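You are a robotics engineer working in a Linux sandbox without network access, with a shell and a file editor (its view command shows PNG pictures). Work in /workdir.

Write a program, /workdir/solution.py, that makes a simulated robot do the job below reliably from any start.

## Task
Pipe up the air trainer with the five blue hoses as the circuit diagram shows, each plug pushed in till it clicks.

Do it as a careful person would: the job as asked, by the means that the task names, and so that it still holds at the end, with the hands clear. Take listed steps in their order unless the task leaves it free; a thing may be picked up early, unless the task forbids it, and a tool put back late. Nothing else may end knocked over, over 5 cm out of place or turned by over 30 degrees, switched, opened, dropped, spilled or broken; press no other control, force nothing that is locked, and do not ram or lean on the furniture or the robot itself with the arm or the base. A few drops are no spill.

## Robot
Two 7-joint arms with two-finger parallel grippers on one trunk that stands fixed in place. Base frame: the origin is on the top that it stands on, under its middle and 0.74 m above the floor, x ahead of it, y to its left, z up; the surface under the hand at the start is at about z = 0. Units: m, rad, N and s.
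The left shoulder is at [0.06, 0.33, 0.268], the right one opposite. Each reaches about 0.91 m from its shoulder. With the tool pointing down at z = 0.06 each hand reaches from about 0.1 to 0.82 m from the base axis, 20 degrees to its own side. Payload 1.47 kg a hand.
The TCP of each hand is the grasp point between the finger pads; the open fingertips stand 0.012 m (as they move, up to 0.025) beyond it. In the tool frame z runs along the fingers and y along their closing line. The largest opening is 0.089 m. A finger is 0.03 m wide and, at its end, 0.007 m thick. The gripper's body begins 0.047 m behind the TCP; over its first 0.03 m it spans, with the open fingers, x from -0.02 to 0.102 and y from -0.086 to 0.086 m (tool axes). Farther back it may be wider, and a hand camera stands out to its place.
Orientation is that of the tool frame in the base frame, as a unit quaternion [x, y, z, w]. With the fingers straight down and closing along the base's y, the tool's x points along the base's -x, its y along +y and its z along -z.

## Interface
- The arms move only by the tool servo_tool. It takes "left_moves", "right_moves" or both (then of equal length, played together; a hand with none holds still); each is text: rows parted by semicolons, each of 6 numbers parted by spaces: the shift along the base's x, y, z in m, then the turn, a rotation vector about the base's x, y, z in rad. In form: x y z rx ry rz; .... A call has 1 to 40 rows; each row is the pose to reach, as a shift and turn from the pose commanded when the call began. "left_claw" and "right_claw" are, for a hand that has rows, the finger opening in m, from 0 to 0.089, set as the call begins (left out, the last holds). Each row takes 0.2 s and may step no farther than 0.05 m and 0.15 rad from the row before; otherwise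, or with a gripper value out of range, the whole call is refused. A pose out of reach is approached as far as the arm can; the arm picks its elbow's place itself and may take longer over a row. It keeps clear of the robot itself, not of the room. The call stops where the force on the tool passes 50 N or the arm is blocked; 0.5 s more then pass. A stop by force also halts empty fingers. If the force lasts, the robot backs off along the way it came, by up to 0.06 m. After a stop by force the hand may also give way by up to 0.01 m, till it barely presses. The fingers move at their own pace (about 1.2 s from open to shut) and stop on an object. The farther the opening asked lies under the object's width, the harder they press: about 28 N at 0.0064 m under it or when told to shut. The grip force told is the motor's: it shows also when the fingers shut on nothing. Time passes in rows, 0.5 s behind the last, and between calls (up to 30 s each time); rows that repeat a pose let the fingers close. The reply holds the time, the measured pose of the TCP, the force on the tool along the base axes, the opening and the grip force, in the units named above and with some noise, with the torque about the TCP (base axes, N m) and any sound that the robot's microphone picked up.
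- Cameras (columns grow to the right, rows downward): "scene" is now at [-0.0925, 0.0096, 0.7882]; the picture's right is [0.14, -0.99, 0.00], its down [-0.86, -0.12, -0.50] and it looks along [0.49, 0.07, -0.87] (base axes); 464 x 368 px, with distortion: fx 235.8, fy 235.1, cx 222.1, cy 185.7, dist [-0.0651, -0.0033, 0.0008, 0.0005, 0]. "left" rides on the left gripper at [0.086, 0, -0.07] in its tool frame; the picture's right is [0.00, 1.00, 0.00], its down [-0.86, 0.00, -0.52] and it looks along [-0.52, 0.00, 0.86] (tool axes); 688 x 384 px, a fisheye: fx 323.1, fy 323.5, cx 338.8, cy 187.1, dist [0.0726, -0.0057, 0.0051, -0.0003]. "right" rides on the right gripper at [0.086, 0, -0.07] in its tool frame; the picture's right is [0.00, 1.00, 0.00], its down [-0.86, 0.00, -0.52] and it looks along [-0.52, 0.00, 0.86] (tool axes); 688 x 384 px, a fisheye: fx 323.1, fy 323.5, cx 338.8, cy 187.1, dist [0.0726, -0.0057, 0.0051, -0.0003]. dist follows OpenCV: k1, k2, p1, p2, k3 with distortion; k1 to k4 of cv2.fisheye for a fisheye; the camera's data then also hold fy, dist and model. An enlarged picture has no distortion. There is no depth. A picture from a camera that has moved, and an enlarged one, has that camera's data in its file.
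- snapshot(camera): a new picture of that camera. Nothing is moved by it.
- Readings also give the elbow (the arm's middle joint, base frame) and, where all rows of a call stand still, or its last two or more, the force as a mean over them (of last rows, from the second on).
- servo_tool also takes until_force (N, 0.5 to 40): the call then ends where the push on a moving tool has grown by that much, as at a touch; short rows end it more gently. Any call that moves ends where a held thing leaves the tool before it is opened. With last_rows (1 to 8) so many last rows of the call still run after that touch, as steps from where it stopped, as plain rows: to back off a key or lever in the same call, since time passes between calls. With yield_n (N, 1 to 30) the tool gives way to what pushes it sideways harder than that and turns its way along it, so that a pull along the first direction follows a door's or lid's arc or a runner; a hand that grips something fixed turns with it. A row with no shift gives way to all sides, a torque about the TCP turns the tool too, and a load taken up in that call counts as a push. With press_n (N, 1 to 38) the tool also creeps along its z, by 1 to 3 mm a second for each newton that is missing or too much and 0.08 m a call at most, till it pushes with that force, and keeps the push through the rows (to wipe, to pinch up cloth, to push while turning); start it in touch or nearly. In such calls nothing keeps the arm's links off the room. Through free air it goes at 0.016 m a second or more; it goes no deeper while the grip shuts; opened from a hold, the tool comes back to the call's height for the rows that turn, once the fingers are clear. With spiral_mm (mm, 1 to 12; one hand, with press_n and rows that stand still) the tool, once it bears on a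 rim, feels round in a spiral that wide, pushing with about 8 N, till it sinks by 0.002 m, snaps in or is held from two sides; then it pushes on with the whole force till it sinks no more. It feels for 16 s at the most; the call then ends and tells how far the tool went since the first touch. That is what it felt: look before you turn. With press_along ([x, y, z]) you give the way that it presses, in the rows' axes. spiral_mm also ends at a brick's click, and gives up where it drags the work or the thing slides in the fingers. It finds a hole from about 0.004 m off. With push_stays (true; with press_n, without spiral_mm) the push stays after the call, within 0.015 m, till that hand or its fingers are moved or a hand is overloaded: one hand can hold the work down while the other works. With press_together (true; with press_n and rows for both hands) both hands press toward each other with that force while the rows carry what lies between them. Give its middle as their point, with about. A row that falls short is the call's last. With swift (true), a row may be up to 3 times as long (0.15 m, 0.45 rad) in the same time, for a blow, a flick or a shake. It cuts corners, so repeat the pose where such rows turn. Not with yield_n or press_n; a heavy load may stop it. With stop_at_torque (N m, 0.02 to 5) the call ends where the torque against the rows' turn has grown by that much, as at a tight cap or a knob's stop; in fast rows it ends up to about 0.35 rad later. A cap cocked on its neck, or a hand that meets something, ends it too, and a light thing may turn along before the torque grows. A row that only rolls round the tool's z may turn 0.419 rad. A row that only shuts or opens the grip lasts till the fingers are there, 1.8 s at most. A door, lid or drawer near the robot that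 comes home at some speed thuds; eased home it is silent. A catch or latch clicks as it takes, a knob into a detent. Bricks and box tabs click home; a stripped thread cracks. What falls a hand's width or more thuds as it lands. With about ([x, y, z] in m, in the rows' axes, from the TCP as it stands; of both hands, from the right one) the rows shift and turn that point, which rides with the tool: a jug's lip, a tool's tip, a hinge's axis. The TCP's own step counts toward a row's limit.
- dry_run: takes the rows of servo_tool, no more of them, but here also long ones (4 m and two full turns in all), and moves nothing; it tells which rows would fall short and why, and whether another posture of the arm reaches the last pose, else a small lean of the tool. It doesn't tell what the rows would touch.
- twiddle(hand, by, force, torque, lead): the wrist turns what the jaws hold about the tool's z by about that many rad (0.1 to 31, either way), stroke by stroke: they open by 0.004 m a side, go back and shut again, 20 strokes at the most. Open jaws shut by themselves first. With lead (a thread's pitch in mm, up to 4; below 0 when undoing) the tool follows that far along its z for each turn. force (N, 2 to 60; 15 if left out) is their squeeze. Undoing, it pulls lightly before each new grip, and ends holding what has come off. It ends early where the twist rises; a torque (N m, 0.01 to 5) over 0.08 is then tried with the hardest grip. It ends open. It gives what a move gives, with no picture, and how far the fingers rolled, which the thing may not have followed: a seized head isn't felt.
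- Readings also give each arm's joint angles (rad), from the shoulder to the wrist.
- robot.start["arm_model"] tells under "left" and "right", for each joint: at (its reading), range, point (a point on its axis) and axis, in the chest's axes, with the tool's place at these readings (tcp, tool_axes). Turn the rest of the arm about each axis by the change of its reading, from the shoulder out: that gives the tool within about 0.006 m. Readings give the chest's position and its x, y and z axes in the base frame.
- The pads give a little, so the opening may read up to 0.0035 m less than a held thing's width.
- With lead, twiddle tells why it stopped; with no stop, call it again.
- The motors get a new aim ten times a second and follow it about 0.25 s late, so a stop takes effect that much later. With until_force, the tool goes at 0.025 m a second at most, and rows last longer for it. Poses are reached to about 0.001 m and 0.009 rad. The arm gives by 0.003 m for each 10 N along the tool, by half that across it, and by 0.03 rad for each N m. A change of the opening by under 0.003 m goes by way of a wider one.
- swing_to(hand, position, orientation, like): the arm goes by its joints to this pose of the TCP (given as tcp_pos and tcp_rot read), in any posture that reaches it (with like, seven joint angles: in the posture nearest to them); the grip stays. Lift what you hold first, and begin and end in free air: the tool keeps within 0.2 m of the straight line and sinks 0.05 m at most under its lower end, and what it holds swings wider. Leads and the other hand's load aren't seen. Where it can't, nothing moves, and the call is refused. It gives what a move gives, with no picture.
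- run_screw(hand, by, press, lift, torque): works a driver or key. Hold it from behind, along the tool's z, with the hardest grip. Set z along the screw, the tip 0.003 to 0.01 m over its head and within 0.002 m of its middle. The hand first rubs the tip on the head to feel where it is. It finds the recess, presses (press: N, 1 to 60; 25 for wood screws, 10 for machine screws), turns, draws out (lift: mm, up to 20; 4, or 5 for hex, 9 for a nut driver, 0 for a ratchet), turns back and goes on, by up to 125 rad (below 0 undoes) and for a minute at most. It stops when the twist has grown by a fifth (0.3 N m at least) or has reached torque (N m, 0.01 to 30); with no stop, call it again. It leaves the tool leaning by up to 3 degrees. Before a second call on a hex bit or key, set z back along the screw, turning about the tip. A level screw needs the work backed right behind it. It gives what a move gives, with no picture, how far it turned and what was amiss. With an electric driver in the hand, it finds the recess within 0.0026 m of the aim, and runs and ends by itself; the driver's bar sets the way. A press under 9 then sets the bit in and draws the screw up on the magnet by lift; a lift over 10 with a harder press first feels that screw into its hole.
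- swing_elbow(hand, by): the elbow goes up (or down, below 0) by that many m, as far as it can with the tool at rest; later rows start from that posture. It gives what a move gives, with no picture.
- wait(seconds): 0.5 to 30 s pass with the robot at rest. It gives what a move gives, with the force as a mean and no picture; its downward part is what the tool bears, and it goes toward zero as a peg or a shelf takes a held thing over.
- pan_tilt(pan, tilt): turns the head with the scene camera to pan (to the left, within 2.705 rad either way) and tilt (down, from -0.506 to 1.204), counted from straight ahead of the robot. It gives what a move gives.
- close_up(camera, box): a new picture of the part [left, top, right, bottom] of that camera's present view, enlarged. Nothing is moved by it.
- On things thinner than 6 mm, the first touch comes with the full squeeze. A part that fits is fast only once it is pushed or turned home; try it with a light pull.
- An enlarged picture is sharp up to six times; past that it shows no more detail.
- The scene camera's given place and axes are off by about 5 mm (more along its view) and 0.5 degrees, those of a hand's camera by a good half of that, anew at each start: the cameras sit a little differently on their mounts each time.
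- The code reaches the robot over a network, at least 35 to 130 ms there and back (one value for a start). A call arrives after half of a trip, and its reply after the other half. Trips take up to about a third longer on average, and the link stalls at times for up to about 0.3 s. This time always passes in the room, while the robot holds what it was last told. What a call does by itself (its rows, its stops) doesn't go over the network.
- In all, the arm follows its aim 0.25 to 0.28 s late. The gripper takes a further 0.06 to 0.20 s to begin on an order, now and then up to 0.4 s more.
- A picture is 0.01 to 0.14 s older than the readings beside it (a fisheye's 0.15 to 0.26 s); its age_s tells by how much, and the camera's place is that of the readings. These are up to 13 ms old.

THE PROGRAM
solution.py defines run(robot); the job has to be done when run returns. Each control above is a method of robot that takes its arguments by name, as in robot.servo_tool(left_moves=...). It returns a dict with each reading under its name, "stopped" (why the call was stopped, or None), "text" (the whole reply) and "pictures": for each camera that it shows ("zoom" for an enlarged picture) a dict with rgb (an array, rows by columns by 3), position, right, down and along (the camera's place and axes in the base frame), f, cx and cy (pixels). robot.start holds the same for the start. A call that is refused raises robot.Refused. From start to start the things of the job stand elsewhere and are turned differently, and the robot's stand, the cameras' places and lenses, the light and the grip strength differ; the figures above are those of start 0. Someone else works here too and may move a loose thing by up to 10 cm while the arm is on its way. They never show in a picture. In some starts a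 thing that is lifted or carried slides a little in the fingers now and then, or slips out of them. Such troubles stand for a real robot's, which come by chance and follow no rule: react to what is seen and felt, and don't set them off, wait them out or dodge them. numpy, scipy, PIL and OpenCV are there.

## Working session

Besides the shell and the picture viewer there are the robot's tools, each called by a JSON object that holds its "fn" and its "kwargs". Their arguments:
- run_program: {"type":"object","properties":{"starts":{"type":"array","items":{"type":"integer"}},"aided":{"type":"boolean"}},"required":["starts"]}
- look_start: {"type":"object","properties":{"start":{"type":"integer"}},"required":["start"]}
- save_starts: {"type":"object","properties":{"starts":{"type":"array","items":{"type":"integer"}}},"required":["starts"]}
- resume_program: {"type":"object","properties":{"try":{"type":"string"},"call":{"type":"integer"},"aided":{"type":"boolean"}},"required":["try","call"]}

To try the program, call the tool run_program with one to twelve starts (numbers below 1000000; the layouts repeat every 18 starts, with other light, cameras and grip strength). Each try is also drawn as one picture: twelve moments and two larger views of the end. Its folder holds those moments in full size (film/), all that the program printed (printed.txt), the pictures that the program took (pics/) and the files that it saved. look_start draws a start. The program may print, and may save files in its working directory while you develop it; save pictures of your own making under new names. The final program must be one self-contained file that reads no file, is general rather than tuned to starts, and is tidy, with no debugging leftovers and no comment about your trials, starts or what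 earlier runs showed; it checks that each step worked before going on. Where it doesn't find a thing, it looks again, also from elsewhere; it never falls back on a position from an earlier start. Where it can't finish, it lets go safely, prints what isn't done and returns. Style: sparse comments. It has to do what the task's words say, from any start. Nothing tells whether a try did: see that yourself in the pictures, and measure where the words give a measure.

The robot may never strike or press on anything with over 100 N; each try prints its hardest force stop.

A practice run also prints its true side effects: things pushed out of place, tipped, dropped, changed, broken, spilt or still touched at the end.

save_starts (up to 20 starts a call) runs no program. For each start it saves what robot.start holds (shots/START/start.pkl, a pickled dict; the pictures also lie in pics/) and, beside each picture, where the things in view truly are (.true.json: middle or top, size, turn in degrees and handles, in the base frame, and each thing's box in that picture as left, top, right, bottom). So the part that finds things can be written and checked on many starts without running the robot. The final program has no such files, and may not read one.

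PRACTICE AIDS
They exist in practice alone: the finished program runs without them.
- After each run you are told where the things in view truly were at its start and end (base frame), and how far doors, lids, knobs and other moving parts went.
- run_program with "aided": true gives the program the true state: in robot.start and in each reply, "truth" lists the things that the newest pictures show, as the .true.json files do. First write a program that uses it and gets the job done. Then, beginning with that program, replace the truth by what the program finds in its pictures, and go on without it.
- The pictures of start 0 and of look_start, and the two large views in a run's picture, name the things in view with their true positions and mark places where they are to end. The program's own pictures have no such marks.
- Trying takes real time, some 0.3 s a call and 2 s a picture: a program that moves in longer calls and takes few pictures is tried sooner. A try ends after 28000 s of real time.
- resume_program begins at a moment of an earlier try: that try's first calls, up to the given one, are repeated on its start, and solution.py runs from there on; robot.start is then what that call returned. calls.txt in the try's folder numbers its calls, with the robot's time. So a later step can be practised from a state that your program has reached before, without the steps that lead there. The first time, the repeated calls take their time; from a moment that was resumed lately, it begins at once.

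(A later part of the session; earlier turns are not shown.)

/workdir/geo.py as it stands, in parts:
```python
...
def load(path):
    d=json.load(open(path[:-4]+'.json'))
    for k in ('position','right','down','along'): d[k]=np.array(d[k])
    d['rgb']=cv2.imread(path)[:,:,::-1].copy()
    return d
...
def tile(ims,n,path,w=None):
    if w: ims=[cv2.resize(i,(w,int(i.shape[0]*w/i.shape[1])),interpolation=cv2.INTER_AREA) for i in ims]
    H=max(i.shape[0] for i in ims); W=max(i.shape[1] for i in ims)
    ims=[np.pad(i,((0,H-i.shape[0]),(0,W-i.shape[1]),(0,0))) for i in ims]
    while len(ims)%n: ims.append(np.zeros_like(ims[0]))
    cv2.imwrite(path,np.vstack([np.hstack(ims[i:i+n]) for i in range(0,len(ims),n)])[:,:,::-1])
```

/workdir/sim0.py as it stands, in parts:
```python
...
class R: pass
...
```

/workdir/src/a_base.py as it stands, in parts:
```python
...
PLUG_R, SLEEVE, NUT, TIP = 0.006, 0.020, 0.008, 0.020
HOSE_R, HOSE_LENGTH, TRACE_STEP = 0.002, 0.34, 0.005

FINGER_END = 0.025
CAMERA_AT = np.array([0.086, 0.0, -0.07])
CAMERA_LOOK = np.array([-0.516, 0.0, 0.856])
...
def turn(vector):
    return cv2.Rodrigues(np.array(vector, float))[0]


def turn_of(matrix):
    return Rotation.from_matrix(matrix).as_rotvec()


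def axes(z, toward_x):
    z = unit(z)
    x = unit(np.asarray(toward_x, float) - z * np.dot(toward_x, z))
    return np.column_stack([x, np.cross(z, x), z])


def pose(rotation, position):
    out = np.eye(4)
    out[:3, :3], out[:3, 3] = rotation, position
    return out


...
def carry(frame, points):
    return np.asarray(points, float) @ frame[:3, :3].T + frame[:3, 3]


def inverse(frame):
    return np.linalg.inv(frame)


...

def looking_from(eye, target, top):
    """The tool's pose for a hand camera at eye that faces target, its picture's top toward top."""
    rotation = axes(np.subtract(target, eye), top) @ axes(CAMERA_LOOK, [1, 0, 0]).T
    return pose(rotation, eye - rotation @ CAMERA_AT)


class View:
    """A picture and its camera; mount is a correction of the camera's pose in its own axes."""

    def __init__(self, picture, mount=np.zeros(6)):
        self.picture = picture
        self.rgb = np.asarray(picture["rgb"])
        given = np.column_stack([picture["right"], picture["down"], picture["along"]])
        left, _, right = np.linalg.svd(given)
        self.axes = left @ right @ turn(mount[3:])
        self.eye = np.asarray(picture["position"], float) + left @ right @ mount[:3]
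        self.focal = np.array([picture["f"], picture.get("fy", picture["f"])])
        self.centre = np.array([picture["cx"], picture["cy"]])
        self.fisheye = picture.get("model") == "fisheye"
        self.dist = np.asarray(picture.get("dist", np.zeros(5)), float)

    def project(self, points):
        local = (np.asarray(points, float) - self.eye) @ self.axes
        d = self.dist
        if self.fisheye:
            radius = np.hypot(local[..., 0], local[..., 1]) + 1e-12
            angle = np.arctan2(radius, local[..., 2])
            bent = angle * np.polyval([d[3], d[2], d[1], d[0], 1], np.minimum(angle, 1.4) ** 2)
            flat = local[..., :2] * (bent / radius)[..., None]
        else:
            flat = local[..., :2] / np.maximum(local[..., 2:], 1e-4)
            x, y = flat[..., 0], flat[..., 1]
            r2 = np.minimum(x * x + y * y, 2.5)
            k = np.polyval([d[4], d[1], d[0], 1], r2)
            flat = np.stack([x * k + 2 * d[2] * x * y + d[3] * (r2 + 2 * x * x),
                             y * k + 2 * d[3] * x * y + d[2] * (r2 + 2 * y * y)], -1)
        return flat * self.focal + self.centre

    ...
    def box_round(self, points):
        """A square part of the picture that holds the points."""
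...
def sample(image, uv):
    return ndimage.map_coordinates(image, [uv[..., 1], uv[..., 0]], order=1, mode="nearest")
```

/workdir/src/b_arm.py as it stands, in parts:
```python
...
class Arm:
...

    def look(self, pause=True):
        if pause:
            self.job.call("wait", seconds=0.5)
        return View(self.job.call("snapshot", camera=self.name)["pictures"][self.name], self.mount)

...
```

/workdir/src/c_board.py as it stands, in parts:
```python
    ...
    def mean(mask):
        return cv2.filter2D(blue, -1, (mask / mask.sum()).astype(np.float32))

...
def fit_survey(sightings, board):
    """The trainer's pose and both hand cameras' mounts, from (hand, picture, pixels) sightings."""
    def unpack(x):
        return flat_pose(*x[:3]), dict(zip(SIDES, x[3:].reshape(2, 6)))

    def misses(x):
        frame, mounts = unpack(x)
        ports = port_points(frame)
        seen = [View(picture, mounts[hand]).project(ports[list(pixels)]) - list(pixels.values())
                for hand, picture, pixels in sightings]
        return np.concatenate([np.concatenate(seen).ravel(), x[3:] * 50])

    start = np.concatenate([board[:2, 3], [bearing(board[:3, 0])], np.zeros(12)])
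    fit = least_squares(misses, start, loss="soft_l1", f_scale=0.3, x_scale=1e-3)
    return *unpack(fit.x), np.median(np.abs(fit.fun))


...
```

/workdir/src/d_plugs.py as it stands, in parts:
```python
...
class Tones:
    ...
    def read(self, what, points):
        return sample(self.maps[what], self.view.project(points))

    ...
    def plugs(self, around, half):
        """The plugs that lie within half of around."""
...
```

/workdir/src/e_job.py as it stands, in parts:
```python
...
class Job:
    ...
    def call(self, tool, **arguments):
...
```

```bash
cd /workdir && python3 - <<'E'
s=open('src/a_base.py').read()
a=s.index("class View:"); b=s.index("        self.fisheye =")
s=s[:a]+'''class View:
    """A picture and its camera, at the given pose or else where the picture says."""

    def __init__(self, picture, camera=None):
        if camera is None:
            camera = pose(axes(picture["along"], picture["right"]), picture["position"])
        self.picture, self.rgb = picture, np.asarray(picture["rgb"])
        self.axes, self.eye = camera[:3, :3], camera[:3, 3]
        self.focal = np.array([picture["f"], picture.get("fy", picture["f"])])
        self.centre = np.array([picture["cx"], picture["cy"]]) - 0.5
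'''+s[b:]
s=s.replace('''def looking_from(''','''def lens(mount):
    """A hand camera's pose in its tool's frame; mount is how it differs from the nominal one."""
    return pose(axes(CAMERA_LOOK, [0, 1, 0]), CAMERA_AT) @ pose(turn(mount[3:]), mount[:3])


def looking_from(''')
s=s.replace("bent = angle * np.polyval([d[3], d[2], d[1], d[0], 1], np.minimum(angle, 1.4) ** 2)",
"a2 = np.minimum(angle, 1.4) ** 2\n            bent = angle * (1 + a2 * (d[0] + a2 * (d[1] + a2 * (d[2] + a2 * d[3]))))")
s=s.replace("k = np.polyval([d[4], d[1], d[0], 1], r2)","k = 1 + r2 * (d[0] + r2 * (d[1] + r2 * d[4]))")
s=s.replace("FINGER_END = 0.025","FINGER_END = 0.0245")
open('src/a_base.py','w').write(s)
s=open('src/b_arm.py').read()
a=s.index("    def look(self")
s=s[:a]+'''    def view(self, picture):
        return View(picture, self.pose @ lens(self.mount))

    def look(self, points=None):
        """A picture from the hand at rest; an enlarged one of the points, if given."""
        self.job.call("wait", seconds=0.5)
        if points is None:
            return self.view(self.job.call("snapshot", camera=self.name)["pictures"][self.name])
        box = self.view(self.job.robot.start["pictures"][self.name]).box_round(points)
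        return self.view(self.job.call("close_up", camera=self.name, box=box)["pictures"]["zoom"])


'''
open('src/b_arm.py','w').write(s)
s=open('src/c_board.py').read()
s=s.replace("from (hand, picture, pixels) sightings","from (hand, tool, picture, pixels) sightings")
s=s.replace('''View(picture, mounts[hand]).project(ports[list(pixels)]) - list(pixels.values())
                for hand, picture, pixels in sightings]
        return np.concatenate([np.concatenate(seen).ravel(), x[3:] * 50])''','''(View(picture, tool @ lens(mounts[hand])).project(ports[list(pixels)]) - list(pixels.values()))
                / picture["f"] for hand, tool, picture, pixels in sightings]
        return np.concatenate([np.concatenate(seen).ravel(), x[3:] * 0.2]) * 1000''')
s=s.replace('loss="soft_l1", f_scale=0.3, x_scale=1e-3','loss="soft_l1", x_scale=1e-3')
open('src/c_board.py','w').write(s)
s=open('src/d_plugs.py').read()
s+='''def rim(x, radius, side):
    """Points on the upper (side 1) or lower arc of a circle round the plug's axis."""
    return [[x, radius * np.sin(a), side * radius * np.cos(a)] for a in np.linspace(-0.8, 0.8, 7)]


def outline_score(view, plugs):
    """How well the ends of sleeve and tip fall on edges, for plug poses seen from above their axis."""
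    facing = np.sign(carry(inverse(plugs[0]), view.eye)[0])
    rims = [(1.0, rim(TIP, 0.002, -facing)), (1.0, rim(0, PLUG_R, 1)), (1.0, rim(-SLEEVE, 0.0043, facing)),
            (0.7 * (facing < 0), rim(-SLEEVE, HOSE_R, 1))]
    rims += [(-0.5, rim(x, PLUG_R, 1)) for x in (-0.002, -0.004, -0.007, -0.010)]
    weights, points = map(np.array, zip(*rims))
    points = np.einsum("nij,rpj->nrpi", plugs[:, :3, :3], points) + plugs[:, None, None, :3, 3]
    blur = 0.00015 * view.focal[0] / np.linalg.norm(plugs[0, :3, 3] - view.eye)
    tone = cv2.GaussianBlur(np.log(view.rgb.astype(np.float32) + 12), (0, 0), blur)
    edge = np.linalg.norm(np.gradient(tone, axis=0), axis=-1) * blur
    return sample(edge / (edge + 0.08), view.project(points)).mean(-1) @ weights


def pitched(plug, moves):
    """The plug moved within its x-z plane by rows of (x, z, pitch)."""
    frames = np.tile(np.eye(4), (len(moves), 1, 1))
    frames[:, :3, :3] = Rotation.from_rotvec(moves[:, 2:] * [0, 1, 0]).as_matrix()
    frames[:, [0, 2], 3] = moves[:, :2]
    return plug @ frames


def fit_held(views, plug):
    """Where a plug really sits between flat fingers that should hold it at plug, and the fit's score."""
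    best, reach = np.zeros(3), np.array([0.006, 0.005, 0.25])
    for count in (27, 11, 9):
        steps = np.linspace(-1, 1, count)
        moves = best + np.array(list(itertools.product(steps, repeat=3))) * reach
        score = sum(outline_score(view, pitched(plug, moves)) for view in views)
        score -= ((moves / [0.012, 0.012, 0.6]) ** 2).sum(1)
        best, reach = moves[np.argmax(score)], reach * 3 / count
    return pitched(plug, best[None])[0], score.max() / len(views)


'''
open('src/d_plugs.py','w').write(s)
E
cat > t1.py <<'E'
exec(open('sim0.py').read())
from geo import tile
np.set_printoptions(precision=2,suppress=True)
M={'left':np.array([-0.44,2.08,-2.22,-0.82-0.5,-0.45+0.5,-1.61])/1000,'right':np.array([-1.06,0.38,2.44,-5.7-.5,-1.47+.5,3.43])/1000}
fs=sorted(glob.glob('runs/013*/hand*.pkl')); D=[pickle.load(open(f,'rb')) for f in fs]
ims=[]
for grp in ([(0,'right'),(1,'left')],[(2,'left')],[(3,'left'),(4,'right')],[(5,'right')]):
    V=[View(D[i]['view'],D[i]['tool']@lens(M[h])) for i,h in grp]
    P=D[grp[0][0]]['plug']; t=time.time()
    Q,sc=fit_held(V,P); R=inverse(P)@Q
    print(R[:3,3]*1000,np.degrees(turn_of(R[:3,:3])),round(sc,2),round(time.time()-t,1))
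    for v in V:
        im=v.rgb.copy(); facing=np.sign(carry(inverse(Q),v.eye)[0])
        for r in (rim(TIP,.002,-facing),rim(0,PLUG_R,1),rim(-SLEEVE,.0043,facing),rim(-SLEEVE,HOSE_R,1)):
            for u in v.project(carry(Q,r)): cv2.circle(im,(int(round(u[0])),int(round(u[1]))),1,(255,0,0),-1)
        ims.append(cv2.convertScaleAbs(im[80:560,220:470],alpha=1.6))
tile(ims,6,'tmp/a.png')
E
python3 t1.py
```

```text
[-0.22 -0.    0.38] [ 0.    0.21 -0.  ] 1.99 2.3
[-0.89 -0.    0.94] [ 0.   -7.93 -0.  ] 1.96 1.0
[ 1.38  0.   -0.42] [0.   2.88 0.  ] 1.69 1.8
[ 0.48 -0.    2.48] [ 0.   -1.36 -0.  ] 1.96 1.3
```

View /workdir/tmp/a.png

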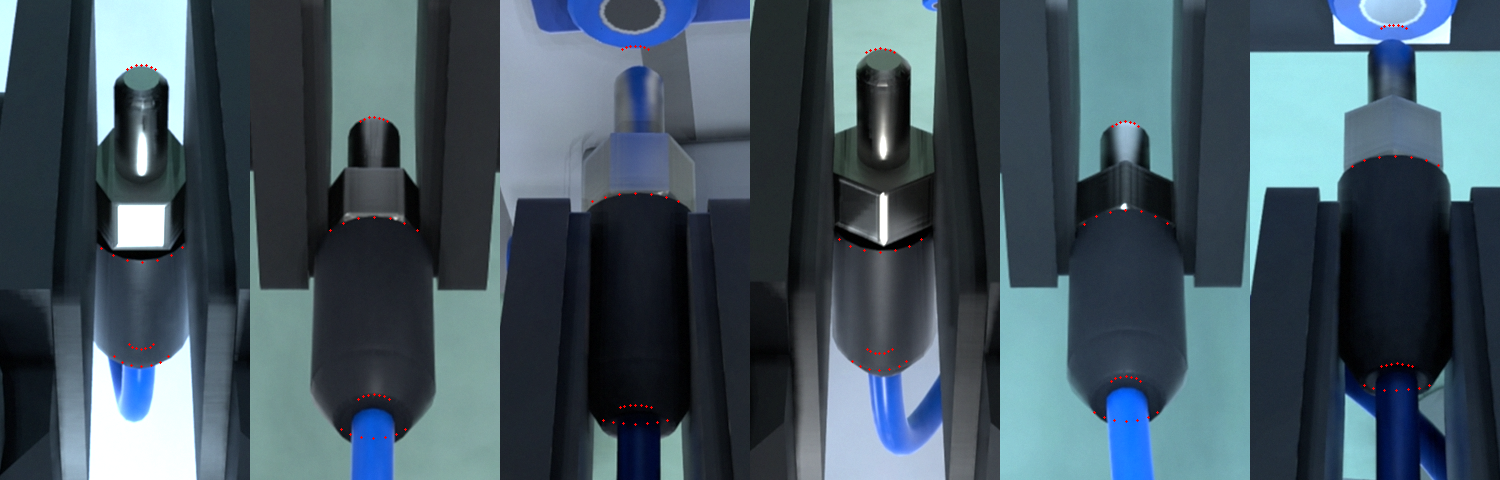

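```bash
cd /workdir && ls && wc -l src/*.py && cat src/a_base.py src/b_arm.py
```

```text
__pycache__
build.sh
dbg.py
e1.py
exp.py
exp2.py
exp3.py
geo.py
hand.py
lib0.py
mkres.sh
pics
runs
shots
show.py
sim0.py
solution.py
src
start0
survey.py
t1.py
t2.py
tmp
  202 src/a_base.py
  281 src/b_arm.py
  159 src/c_board.py
  137 src/d_plugs.py
  279 src/e_job.py
 1058 total
"""Pipes up the air trainer as its circuit diagram shows.

The plugs lie flat and the ports face up, so each plug is picked up by its nut
with one hand and passed to the other, which takes the sleeve from behind and
pushes the plug in. The loose end of a hose is laid beside the trainer meanwhile.
"""
import itertools

import cv2
import numpy as np
from scipy import ndimage
from scipy.optimize import least_squares, minimize
from scipy.spatial.transform import Rotation

UP = np.array([0.0, 0.0, 1.0])
SIDES = {"left": 1, "right": -1}

# The trainer, in its own frame: x away from the operator, y to the left.
PORTS = {
    "cylinder A": (0.075, 0.080), "cylinder B": (0.075, -0.070),
    "supply P1": (0.0, 0.135), "supply P2": (-0.050, 0.135),
    "main valve X": (0.0, 0.035), "main valve P": (0.0, -0.015),
    "main valve A": (0.0, -0.065), "main valve B": (0.0, -0.115),
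    "button valve P": (-0.075, 0.050), "button valve A": (-0.075, 0.005),
}
PORT_Z = 0.058
BOARD_HALF = np.array([0.115, 0.17])
CARD_HALF_WIDTH, CARD_HEIGHT, CARD_LEAN = 0.21, 0.265, 0.5

# A plug's frame has its origin between sleeve and nut, and x toward the tip.
PLUG_R, SLEEVE, NUT, TIP = 0.006, 0.020, 0.008, 0.020
HOSE_R, HOSE_LENGTH, TRACE_STEP = 0.002, 0.34, 0.005

FINGER_END = 0.0245
CAMERA_AT = np.array([0.086, 0.0, -0.07])
CAMERA_LOOK = np.array([-0.516, 0.0, 0.856])


class Trouble(Exception):
    """A step did not work."""


# ---------------------------------------------------------------- geometry

def unit(v):
    v = np.asarray(v, float)
    return v / np.linalg.norm(v)


def heading(angle):
    return np.array([np.cos(angle), np.sin(angle), 0.0])


def bearing(v):
    return np.arctan2(v[1], v[0])


def wrap(angle):
    return (angle + np.pi) % (2 * np.pi) - np.pi


def turn(vector):
    return cv2.Rodrigues(np.array(vector, float))[0]


def turn_of(matrix):
    return Rotation.from_matrix(matrix).as_rotvec()


def axes(z, toward_x):
    z = unit(z)
    x = unit(np.asarray(toward_x, float) - z * np.dot(toward_x, z))
    return np.column_stack([x, np.cross(z, x), z])


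def pose(rotation, position):
    out = np.eye(4)
    out[:3, :3], out[:3, 3] = rotation, position
    return out


def flat_pose(x, y, yaw, z=0.0):
    return pose(turn(UP * yaw), [x, y, z])


def shifted(frame, by):
    return pose(frame[:3, :3], frame[:3, 3] + by)


def carry(frame, points):
    return np.asarray(points, float) @ frame[:3, :3].T + frame[:3, 3]


def inverse(frame):
    return np.linalg.inv(frame)


def between(a, b, share):
    spin = turn_of(b[:3, :3] @ a[:3, :3].T)
    return pose(turn(spin * share) @ a[:3, :3], a[:3, 3] + (b[:3, 3] - a[:3, 3]) * share)


def gap(a, b):
    """Distance and angle between two frames."""
    return (np.linalg.norm(a[:3, 3] - b[:3, 3]),
            np.linalg.norm(turn_of(b[:3, :3] @ a[:3, :3].T)))


def subdivide(way):
    """The frames after the first, with more of them in between."""
    fine = []
    for a, b in zip(way, way[1:]):
        far, angle = gap(a, b)
        count = int(max(far / 0.05, angle / 0.25)) + 1
        fine += [between(a, b, (i + 1) / count) for i in range(count)]
    return fine


def lens(mount):
    """A hand camera's pose in its tool's frame; mount is how it differs from the nominal one."""
    return pose(axes(CAMERA_LOOK, [0, 1, 0]), CAMERA_AT) @ pose(turn(mount[3:]), mount[:3])


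def looking_from(eye, target, top):
    """The tool's pose for a hand camera at eye that faces target, its picture's top toward top."""
    rotation = axes(np.subtract(target, eye), top) @ axes(CAMERA_LOOK, [1, 0, 0]).T
    return pose(rotation, eye - rotation @ CAMERA_AT)


class View:
    """A picture and its camera, at the given pose or else where the picture says."""

    def __init__(self, picture, camera=None):
        if camera is None:
            camera = pose(axes(picture["along"], picture["right"]), picture["position"])
        self.picture, self.rgb = picture, np.asarray(picture["rgb"])
        self.axes, self.eye = camera[:3, :3], camera[:3, 3]
        self.focal = np.array([picture["f"], picture.get("fy", picture["f"])])
        self.centre = np.array([picture["cx"], picture["cy"]]) - 0.5
        self.fisheye = picture.get("model") == "fisheye"
        self.dist = np.asarray(picture.get("dist", np.zeros(5)), float)

    def project(self, points):
        local = (np.asarray(points, float) - self.eye) @ self.axes
        d = self.dist
        if self.fisheye:
            radius = np.hypot(local[..., 0], local[..., 1]) + 1e-12
            angle = np.arctan2(radius, local[..., 2])
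            a2 = np.minimum(angle, 1.4) ** 2
            bent = angle * (1 + a2 * (d[0] + a2 * (d[1] + a2 * (d[2] + a2 * d[3]))))
            flat = local[..., :2] * (bent / radius)[..., None]
        else:
            flat = local[..., :2] / np.maximum(local[..., 2:], 1e-4)
            x, y = flat[..., 0], flat[..., 1]
            r2 = np.minimum(x * x + y * y, 2.5)
            k = 1 + r2 * (d[0] + r2 * (d[1] + r2 * d[4]))
            flat = np.stack([x * k + 2 * d[2] * x * y + d[3] * (r2 + 2 * x * x),
                             y * k + 2 * d[3] * x * y + d[2] * (r2 + 2 * y * y)], -1)
        return flat * self.focal + self.centre

    def sees(self, points, margin=0):
        uv = self.project(points)
        size = np.array(self.rgb.shape[1::-1]) - 1
        return np.all((uv >= margin) & (uv <= size - margin), -1)

    def box_round(self, points):
        """A square part of the picture that holds the points."""
        uv = self.project(points).reshape(-1, 2)
        size = np.array(self.rgb.shape[1::-1])
        side = min(np.ptp(uv, axis=0).max(), size.min())
        corner = np.clip((uv.min(0) + uv.max(0) - side) / 2, 0, size - side)
        return [int(v) for v in (*corner, *(corner + side))]


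class Sheet:
    """A view redrawn on the x-y plane of a frame; rows run along y, columns along x."""

    def __init__(self, view, frame, half, cell):
        self.frame, self.cell = frame, cell
        self.middle = np.round(np.asarray(half) / cell).astype(int)
        cols, rows = np.meshgrid(np.arange(2 * self.middle[0] + 1), np.arange(2 * self.middle[1] + 1))
        self.points = self.point(np.stack([cols, rows], -1))
        uv = view.project(self.points).astype(np.float32)
        self.rgb = cv2.remap(view.rgb, uv[..., 0], uv[..., 1], cv2.INTER_LINEAR,
                             borderMode=cv2.BORDER_REPLICATE).astype(np.float32)
        self.seen = view.sees(self.points)

    def point(self, cells):
        local = (np.asarray(cells, float) - self.middle) * self.cell
        return local @ self.frame[:3, :2].T + self.frame[:3, 3]

    def cell_of(self, points):
        return (np.asarray(points) - self.frame[:3, 3]) @ self.frame[:3, :2] / self.cell + self.middle

    def read(self, image, points):
        return sample(image, self.cell_of(points))


def sample(image, uv):
    return ndimage.map_coordinates(image, [uv[..., 1], uv[..., 0]], order=1, mode="nearest")


# ---------------------------------------------------------------- arms

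HAND_BALLS = np.array([
    [0, 0, -0.245, 0.055], [0, 0, -0.195, 0.048], [0, 0, -0.15, 0.046],
    [0, 0.018, -0.11, 0.04], [0, -0.018, -0.11, 0.04], [-0.038, 0, -0.097, 0.027],
    [0, 0.03, -0.068, 0.028], [0, -0.03, -0.068, 0.028],
    [0, 0.048, -0.035, 0.02], [0, -0.048, -0.035, 0.02], [0, 0, -0.005, 0.024],
    [0.09, 0, -0.081, 0.021], [0.06, 0, -0.103, 0.012]])
ARM_RADII = np.array([0.07, 0.07, 0.095, 0.075, 0.07, 0.06, 0.07])
BALL_RADII = np.concatenate([ARM_RADII, HAND_BALLS[:, 3]])


class Chain:
    """An arm's kinematics, from the model that the robot gives."""

    def __init__(self, model, chest):
        self.zero = np.array(model["at"])
        self.limits = np.array(model["range"]) + [0.07, -0.07]
        self.points = carry(chest, model["point"])
        self.axes = np.array([chest[:3, :3] @ unit(a) for a in model["axis"]])
        tool = Rotation.from_matrix(np.array(model["tool_axes"]).T).as_matrix()
        self.tool = chest @ pose(tool, model["tcp"])
        self.shoulder = self.points[0]

    def forward(self, joints):
        rotation, shift = np.eye(3), np.zeros(3)
        points, lines = np.empty((7, 3)), np.empty((7, 3))
        for i, (point, axis) in enumerate(zip(self.points, self.axes)):
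            points[i], lines[i] = rotation @ point + shift, rotation @ axis
            rotation = rotation @ turn(axis * (joints[i] - self.zero[i]))
            shift = points[i] - rotation @ point
        return pose(rotation, shift) @ self.tool, points, lines

    def solve(self, target, seed, swivel=None):
        """Joints that reach target from seed, the third one near swivel if given; else None."""
        joints = np.array(seed, float)
        for step in range(50):
            tool, points, lines = self.forward(joints)
            error = np.concatenate([target[:3, 3] - tool[:3, 3],
                                    0.3 * cv2.Rodrigues(target[:3, :3] @ tool[:3, :3].T)[0].ravel()])
            jacobian = np.vstack([np.cross(lines, tool[:3, 3] - points).T, 0.3 * lines.T])
            back = jacobian.T @ np.linalg.inv(jacobian @ jacobian.T + 2e-5 * np.eye(6))
            pull = np.zeros(7)
            if swivel is not None and step < 35:
                pull[2] = swivel - joints[2]
            change = back @ (error - jacobian @ pull) + pull
            joints = np.clip(joints + change * min(1, 0.5 / (np.abs(change).max() + 1e-9)), *self.limits.T)
            if np.abs(change).max() < 2e-3:
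                break
        return joints if np.linalg.norm(error) < 1.5e-3 else None

    def posture(self, target, swivel=0.0):
        """The elbow-up joints for target, or None."""
        out = bearing(carry(target, [0, 0, -0.2]) - self.shoulder)
        seed = np.array([out * self.axes[0][2], -0.3, 0, 2.2, 0, 1.2, 0])
        tool = self.forward(seed)[0]
        spin = tool[:3, :3].T @ axes(tool[:3, 2], target[:3, 0])
        roll = np.arctan2(spin[1, 0], spin[0, 0]) * np.sign(self.axes[6] @ self.tool[:3, 2])
        for start in (roll, -np.sign(roll) * 2.7):
            seed[6] = np.clip(start, *self.limits[6])
            joints = self.solve(target, seed, swivel)
            if joints is not None and abs(joints[4]) < 2.2 and joints[5] > 0.15:
                return joints
        return None

    def balls(self, joints):
        tool, points, _ = self.forward(joints)
        shoulder, elbow, wrist = points[0], points[3], points[4]
        upper = [shoulder + (elbow - shoulder) * s for s in (0.35, 0.7, 1)]
        fore = [elbow + (wrist - elbow) * s for s in (0.25, 0.5, 0.75, 1)]
        return np.vstack([upper, fore, carry(tool, HAND_BALLS[:, :3])])


class Room:
    """What the arms have to keep clear of."""

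    def __init__(self, table):
        self.near, self.far, self.right, self.left = table
        self.board = None
        self.card = None

    def off_board(self, points):
        local = carry(inverse(self.board), points)
        return np.linalg.norm(np.maximum(np.abs(local[..., :2]) - BOARD_HALF, 0), axis=-1)

    def off_card(self, points):
        x, y, z = np.moveaxis(carry(inverse(self.card), points), -1, 0)
        outside = [np.abs(y) - CARD_HALF_WIDTH, z - CARD_HEIGHT,
                   z * np.sin(CARD_LEAN) - x * np.cos(CARD_LEAN)]
        return np.linalg.norm(np.maximum(outside, 0), axis=0)

    def off_edge(self, points):
        x, y = points[..., 0], points[..., 1]
        return np.min([x - self.near, self.far - x, y - self.right, self.left - y], axis=0)

    def clearance(self, points, radii, board_top=PORT_Z):
        x, y, z = points.T
        room = [self.left + 0.01 - y, self.far + 0.01 - x, z + 0.02,
                np.hypot(np.maximum(np.abs(x + 0.02) - 0.03, 0), y) - 0.035]
        if self.board is not None:
            room.append(np.hypot(self.off_board(points), np.maximum(z - board_top, 0)))
        if self.card is not None:
            room.append(self.off_card(points))
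        return (np.min(room, axis=0) - radii).min()


class Arm:
    def __init__(self, job, name):
        self.job, self.name, self.side = job, name, SIDES[name]
        start = job.robot.start
        chest = pose(np.array(start["chest axes"]).T, start["chest position"])
        self.chain = Chain(start["arm_model"][name], chest)
        self.mount = np.zeros(6)
        self.other = None

    def reading(self, what):
        return np.asarray(self.job.readings[f"{self.name}_{what}"], float)

    @property
    def pose(self):
        return pose(Rotation.from_quat(self.reading("tcp_rot")).as_matrix(), self.reading("tcp_pos"))

    @property
    def joints(self):
        return self.reading("joint angles")

    @property
    def width(self):
        return float(self.reading("grip_width"))

    def clearance(self, joints, board_top=PORT_Z, with_other=True):
        balls = self.chain.balls(joints)
        least = self.job.room.clearance(balls, BALL_RADII, board_top)
        hand, radii = balls[len(ARM_RADII):], HAND_BALLS[:, 3]
        for chain in (self.chain, self.other.chain):
            column = np.clip(hand, chain.shoulder * [1, 1, 0], chain.shoulder)
            least = min(least, (np.linalg.norm(hand - column, axis=1) - radii).min() - 0.075)
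        if with_other:
            apart = np.linalg.norm(balls[:, None] - self.other.chain.balls(self.other.joints), axis=2)
            least = min(least, (apart - BALL_RADII - BALL_RADII[:, None]).min())
        return least

    def posture(self, target, margin=0.005, **how):
        for swivel in (0.0, 0.6, -0.6):
            joints = self.chain.posture(target, swivel)
            if joints is None and swivel == 0:
                return None
            if joints is not None and self.clearance(joints, **how) > margin:
                return joints
        return None

    def trace(self, frames, joints, margin=0.0, **how):
        """The joints after a straight way through frames, or None if it is not free."""
        for frame in subdivide([self.chain.forward(joints)[0], *frames]):
            joints = self.chain.solve(frame, joints)
            if joints is None or self.clearance(joints, **how) < margin:
                return None
        return joints

    def move(self, *frames, claw=None, step=0.04, rest=0, **options):
        """Goes straight through frames, easing in and out, and stands for rest rows."""
        way = [self.pose, *(frames or [self.pose])]
        marks = np.cumsum([0] + [max(far / step, angle / (3.3 * step), 1e-6)
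                                 for far, angle in map(gap, way, way[1:])])
        count = int(np.ceil(marks[-1] + 2)) if marks[-1] > 2 else int(np.ceil(marks[-1]))
        pace = np.minimum(np.minimum(np.arange(1, count + 1), np.arange(count, 0, -1)) / 3, 1)
        goals = []
        for mark in np.cumsum(pace) / pace.sum() * marks[-1]:
            i = min(np.searchsorted(marks, mark), len(way) - 1) - 1
            goals.append(between(way[i], way[i + 1], (mark - marks[i]) / (marks[i + 1] - marks[i])))
        goals += [goals[-1]] * rest
        base, heard = way[0], ""
        if claw is not None:
            options[self.name + "_claw"] = claw
        while goals:
            rows = []
            while goals and len(rows) < 40 and gap(base, goals[0])[1] < 2.8:
                last = goals.pop(0)
                rows.append([*(last[:3, 3] - base[:3, 3]), *turn_of(last[:3, :3] @ base[:3, :3].T)])
            text = "; ".join(" ".join(f"{v:.5f}" for v in row) for row in rows)
            reply = self.job.call("servo_tool", **{self.name + "_moves": text}, **options)
            heard += reply["text"]
            if reply["stopped"]:
                break
            base = last
        return {"stopped": reply["stopped"], "text": heard}

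    def go(self, *frames, **options):
        """As move, but the last frame has to be reached."""
        stopped = self.move(*frames, **options)["stopped"]
        far, angle = gap(self.pose, frames[-1])
        if stopped or far > 0.012 or angle > 0.08:
            raise Trouble(f"the {self.name} hand ended {far:.3f} m and {angle:.2f} rad short ({stopped})")

    def settle_on(self, frame, within=0.0005):
        for _ in range(3):
            far, angle = gap(self.pose, frame)
            if far < within and angle < 0.01:
                return
            self.move(frame, rest=2)

    def grip(self, opening):
        self.move(claw=opening)
        return self.width

    def swing(self, target, joints):
        """Goes to target by the joints; False if the robot finds no way."""
        try:
            reply = self.job.call("swing_to", hand=self.name, position=target[:3, 3].tolist(), like=joints.tolist(),
                                  orientation=Rotation.from_matrix(target[:3, :3]).as_quat().tolist())
        except Trouble:
            return False
        if reply["stopped"]:
            raise Trouble(f"the {self.name} arm was stopped ({reply['stopped']})")
        return True

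    def glide(self, *frames, **options):
        """As go, for long ways: the elbow is set upright again wherever it has drifted aside."""
        way = subdivide([self.pose, *frames])
        while way:
            joints, leg = self.joints, []
            first = joints[2]
            while way and joints is not None and abs(joints[2] - first) < 0.4:
                leg.append(way.pop(0))
                joints = self.chain.solve(leg[-1], joints)
            self.go(*leg, **options)
            upright = self.posture(leg[-1], 0.0)
            if upright is not None and np.abs(upright - self.joints).max() > 0.3:
                self.swing(leg[-1], upright)

    def route(self, target, goal, board_top):
        """A list of joints that leads freely to goal, over raised places if need be."""
        start = self.joints
        floor = min(0.008, self.clearance(start, board_top) - 0.003, self.clearance(goal, board_top) - 0.003)

        def free(a, b):
            steps = np.linspace(a, b, int(np.abs(b - a).max() / 0.12) + 3)
            lowest = min(self.chain.forward(q)[0][2, 3] for q in (a, b)) - 0.03
            return all(self.clearance(q, board_top) > floor and self.chain.forward(q)[0][2, 3] > lowest
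                       for q in steps)

        def raised(frame, joints):
            toward = (self.job.home(self)[:3, 3] - frame[:3, 3]) * [1, 1, 0]
            lifts = [UP * 0.12, UP * 0.2 + toward * 0.5, toward + UP * max(0.4 - frame[2, 3], 0)]
            solved = [self.chain.solve(shifted(frame, lift), joints, goal[2]) for lift in lifts]
            return [[]] + [[q] for q in solved if q is not None]

        pairs = itertools.product(enumerate(raised(self.pose, start)), enumerate(raised(target, goal)))
        for (_, first), (_, second) in sorted(pairs, key=lambda p: p[0][0] + p[1][0]):
            stops = [start, *first, *second, goal]
            if all(map(free, stops, stops[1:])):
                return stops
        return None

    def travel(self, *targets, board_top=0.14, margin=0.0, gently=False):
        """Goes to the first of the targets that has a free way, into the elbow-up posture."""
        for target in targets:
            goal = self.posture(target, margin)
            stops = None if goal is None else self.route(target, goal, board_top)
            if stops:
                break
        else:
            raise Trouble(f"the {self.name} hand has no free way to {np.round(targets[0][:3, 3], 2)}")
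        for joints in stops[1:]:
            frame = target if joints is goal else self.chain.forward(joints)[0]
            if gently or not self.swing(frame, joints):
                self.glide(*[self.chain.forward(q)[0] for q in np.linspace(self.joints, joints, 8)[1:-1]], frame)
        return target

    def view(self, picture):
        return View(picture, self.pose @ lens(self.mount))

    def look(self, points=None):
        """A picture from the hand at rest; an enlarged one of the points, if given."""
        self.job.call("wait", seconds=0.5)
        if points is None:
            return self.view(self.job.call("snapshot", camera=self.name)["pictures"][self.name])
        box = self.view(self.job.robot.start["pictures"][self.name]).box_round(points)
        return self.view(self.job.call("close_up", camera=self.name, box=box)["pictures"]["zoom"])
```

```bash
cd /workdir && cat src/c_board.py
```

```text
# ---------------------------------------------------------------- table, trainer and diagram

LAYOUT = np.array(list(PORTS.values()))
DIAGRAM_SCALE, DIAGRAM_MIDDLE = 1.08, 0.143


def blueness(rgb):
    rgb = np.asarray(rgb, np.float32)
    return (rgb[..., 2] - rgb[..., 0]) / (rgb[..., 2] + rgb[..., 0] + 30)


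def greenness(rgb):
    rgb = np.asarray(rgb, np.float32)
    return (2 * rgb[..., 1] - rgb[..., 0] - rgb[..., 2]) / (rgb.sum(-1) + 30)


def peaks(score, floor, size):
    top = (score == cv2.dilate(score, np.ones((size, size), np.uint8))) & (score > floor)
    cells = np.argwhere(top)
    return cells[np.argsort(-score[top])][:, ::-1]


def find_table(view):
    """The green top's near, far, right and left edges."""
    sheet = Sheet(view, flat_pose(0.35, 0, 0), (0.6, 0.9), 0.004)
    green = cv2.GaussianBlur(greenness(sheet.rgb), (0, 0), 1)
    level = np.percentile(green[sheet.seen], [20, 90]).mean()
    mask = ndimage.binary_opening((green > level) & sheet.seen, iterations=3)
    points = sheet.points[mask]
    if len(points) < 5000:
        raise Trouble("the table is not in view")
    return (*np.percentile(points[:, 0], [0.2, 99.8]), *np.percentile(points[:, 1], [0.2, 99.8]))


def find_rings(sheet, hole, rim, floor):
    """The middles of blue rings round a hole that is not blue."""
    blue = blueness(sheet.rgb)
    reach = int(rim[1] / sheet.cell) + 1
    y, x = np.mgrid[-reach:reach + 1, -reach:reach + 1] * sheet.cell
    radius, sector = np.hypot(x, y), np.floor(np.arctan2(y, x) / (np.pi / 3)) % 6

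    def mean(mask):
        return cv2.filter2D(blue, -1, (mask / mask.sum()).astype(np.float32))

    arcs = [mean((radius > rim[0]) & (radius < rim[1]) & (sector == k)) for k in range(6)]
    score = (np.min(arcs, axis=0) - mean(radius < hole)) * sheet.seen
    return peaks(score.astype(np.float32), floor, 2 * reach + 1)[:30]


def match_layout(found, tolerance, scales=(0.95, 1.05)):
    """Matches 2-D points with the ports: {port index: point index}, and their similarity."""
    points, model = found @ [1, 1j], LAYOUT @ [1, 1j]
    best = (0, None, None)
    for i, j in itertools.permutations(range(len(points)), 2):
        for a, b in itertools.combinations(range(len(model)), 2):
            factor = (points[j] - points[i]) / (model[b] - model[a])
            if scales[0] < abs(factor) < scales[1] and abs(model[b] - model[a]) > 0.09:
                offset = points[i] - factor * model[a]
                misses = np.abs((factor * model + offset)[:, None] - points)
                score = np.maximum(1 - (misses.min(1) / tolerance) ** 2, 0).sum()
                if score > best[0]:
                    pairs = {k: int(row.argmin()) for k, row in enumerate(misses) if row.min() < tolerance}
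                    best = (score, pairs, (offset, factor))
    return best[1] or {}, best[2]


def port_points(board):
    return carry(board, np.column_stack([LAYOUT, np.full(len(LAYOUT), PORT_Z)]))


def find_board(view, around, half=(0.26, 0.36), least=7):
    """The trainer's rough pose, or None."""
    sheet = Sheet(view, flat_pose(*around, 0, PORT_Z), half, 0.0008)
    rings = sheet.point(find_rings(sheet, 0.0028, (0.0042, 0.0068), 0.03))
    pairs, fit = match_layout(rings[:, :2], 0.006)
    if len(pairs) < least:
        return None
    return flat_pose(fit[0].real, fit[0].imag, np.angle(fit[1]))


def centre_hole(view, guess):
    """The middle of a port's mouth near guess, or None if its rim is not seen whole."""
    blue = blueness(view.rgb)
    spokes = np.array([heading(a) for a in np.linspace(0, 2 * np.pi, 36, endpoint=False)])
    radii = np.arange(0.0015, 0.0065, 0.0001)
    design = np.column_stack([spokes[:, :2], np.ones(len(spokes))])
    middle = np.array(guess, float)
    for _ in range(4):
        profile = sample(blue, view.project(middle + spokes[:, None] * radii[:, None]))
        rise = np.maximum(np.gradient(profile, axis=1), 0) ** 2 + 1e-12
        rim = rise @ radii / rise.sum(1)
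        fit = np.linalg.lstsq(design, rim, rcond=None)[0]
        middle[:2] += fit[:2]
    round_enough = np.std(design @ fit - rim) < 0.0004 and 0.0034 < fit[2] < 0.0048
    return middle if round_enough and view.sees(middle, 6) else None


def sight_ports(view, board):
    """{port index: pixel} for the open ports in a hand camera's view."""
    sheet = Sheet(view, shifted(board, UP * PORT_Z), BOARD_HALF + 0.03, 0.0006)
    rings = sheet.point(find_rings(sheet, 0.0028, (0.0044, 0.0066), 0.05))
    pairs, _ = match_layout(rings[:, :2], 0.003)
    holes = {k: centre_hole(view, rings[i]) for k, i in pairs.items()}
    expected = port_points(board)
    return {k: view.project(hole) for k, hole in holes.items()
            if hole is not None and np.linalg.norm(hole - expected[k]) < 0.03}


def fit_survey(sightings, board):
    """The trainer's pose and both hand cameras' mounts, from (hand, tool, picture, pixels) sightings."""
    def unpack(x):
        return flat_pose(*x[:3]), dict(zip(SIDES, x[3:].reshape(2, 6)))

    def misses(x):
        frame, mounts = unpack(x)
        ports = port_points(frame)
        seen = [(View(picture, tool @ lens(mounts[hand])).project(ports[list(pixels)]) - list(pixels.values()))
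                / picture["f"] for hand, tool, picture, pixels in sightings]
        return np.concatenate([np.concatenate(seen).ravel(), x[3:] * 0.2]) * 1000

    start = np.concatenate([board[:2, 3], [bearing(board[:3, 0])], np.zeros(12)])
    fit = least_squares(misses, start, loss="soft_l1", x_scale=1e-3)
    return *unpack(fit.x), np.median(np.abs(fit.fun))


def diagram_face(card):
    """The drawing's frame, laid out like the trainer's: x up the card, y to the left."""
    return card @ pose(turn([0, CARD_LEAN - np.pi / 2, 0]), [0, 0, 0]) @ flat_pose(DIAGRAM_MIDDLE, 0, 0)


def read_diagram(view, guess):
    """The card's pose and the pairs of ports that its lines join, or None."""
    sheet = Sheet(view, diagram_face(guess), (0.24, 0.36), 0.0008)
    cells = find_rings(sheet, 0.006, (0.0088, 0.013), 0.02)
    pairs, _ = match_layout((cells - sheet.middle) * sheet.cell, 0.012, (0.85, 1.35))
    if len(pairs) < 8:
        return None
    pixels = view.project(sheet.point(cells[list(pairs.values())]))
    drawn = np.column_stack([LAYOUT * DIAGRAM_SCALE, np.zeros(len(LAYOUT))])

    def misses(x):
        return (view.project(carry(diagram_face(flat_pose(*x)), drawn[list(pairs)])) - pixels).ravel()

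    card = flat_pose(*least_squares(misses, [*guess[:2, 3], 0], loss="soft_l1").x)
    sheet = Sheet(view, diagram_face(card), (0.125, 0.185), 0.0006)
    blue = cv2.GaussianBlur(blueness(sheet.rgb), (0, 0), 1)
    paper, ink = np.percentile(blue, [50, 99])
    circles = sheet.cell_of(carry(sheet.frame, drawn))
    apart = np.linalg.norm(sheet.cell_of(sheet.points)[..., None, :] - circles, axis=-1) * sheet.cell
    for share in (0.5, 0.35, 0.65):
        lines, count = ndimage.label((blue > paper + share * (ink - paper)) & (apart.min(-1) > 0.016),
                                     np.ones((3, 3)))
        ends = [np.flatnonzero(apart[lines == k].min(0) < 0.018) for k in range(1, count + 1)]
        joined = [pair for pair in ends if len(pair) == 2]
        if sorted(k for pair in joined for k in pair) == list(range(len(PORTS))):
            return card, [tuple(list(PORTS)[k] for k in pair) for pair in joined]
    return None
```

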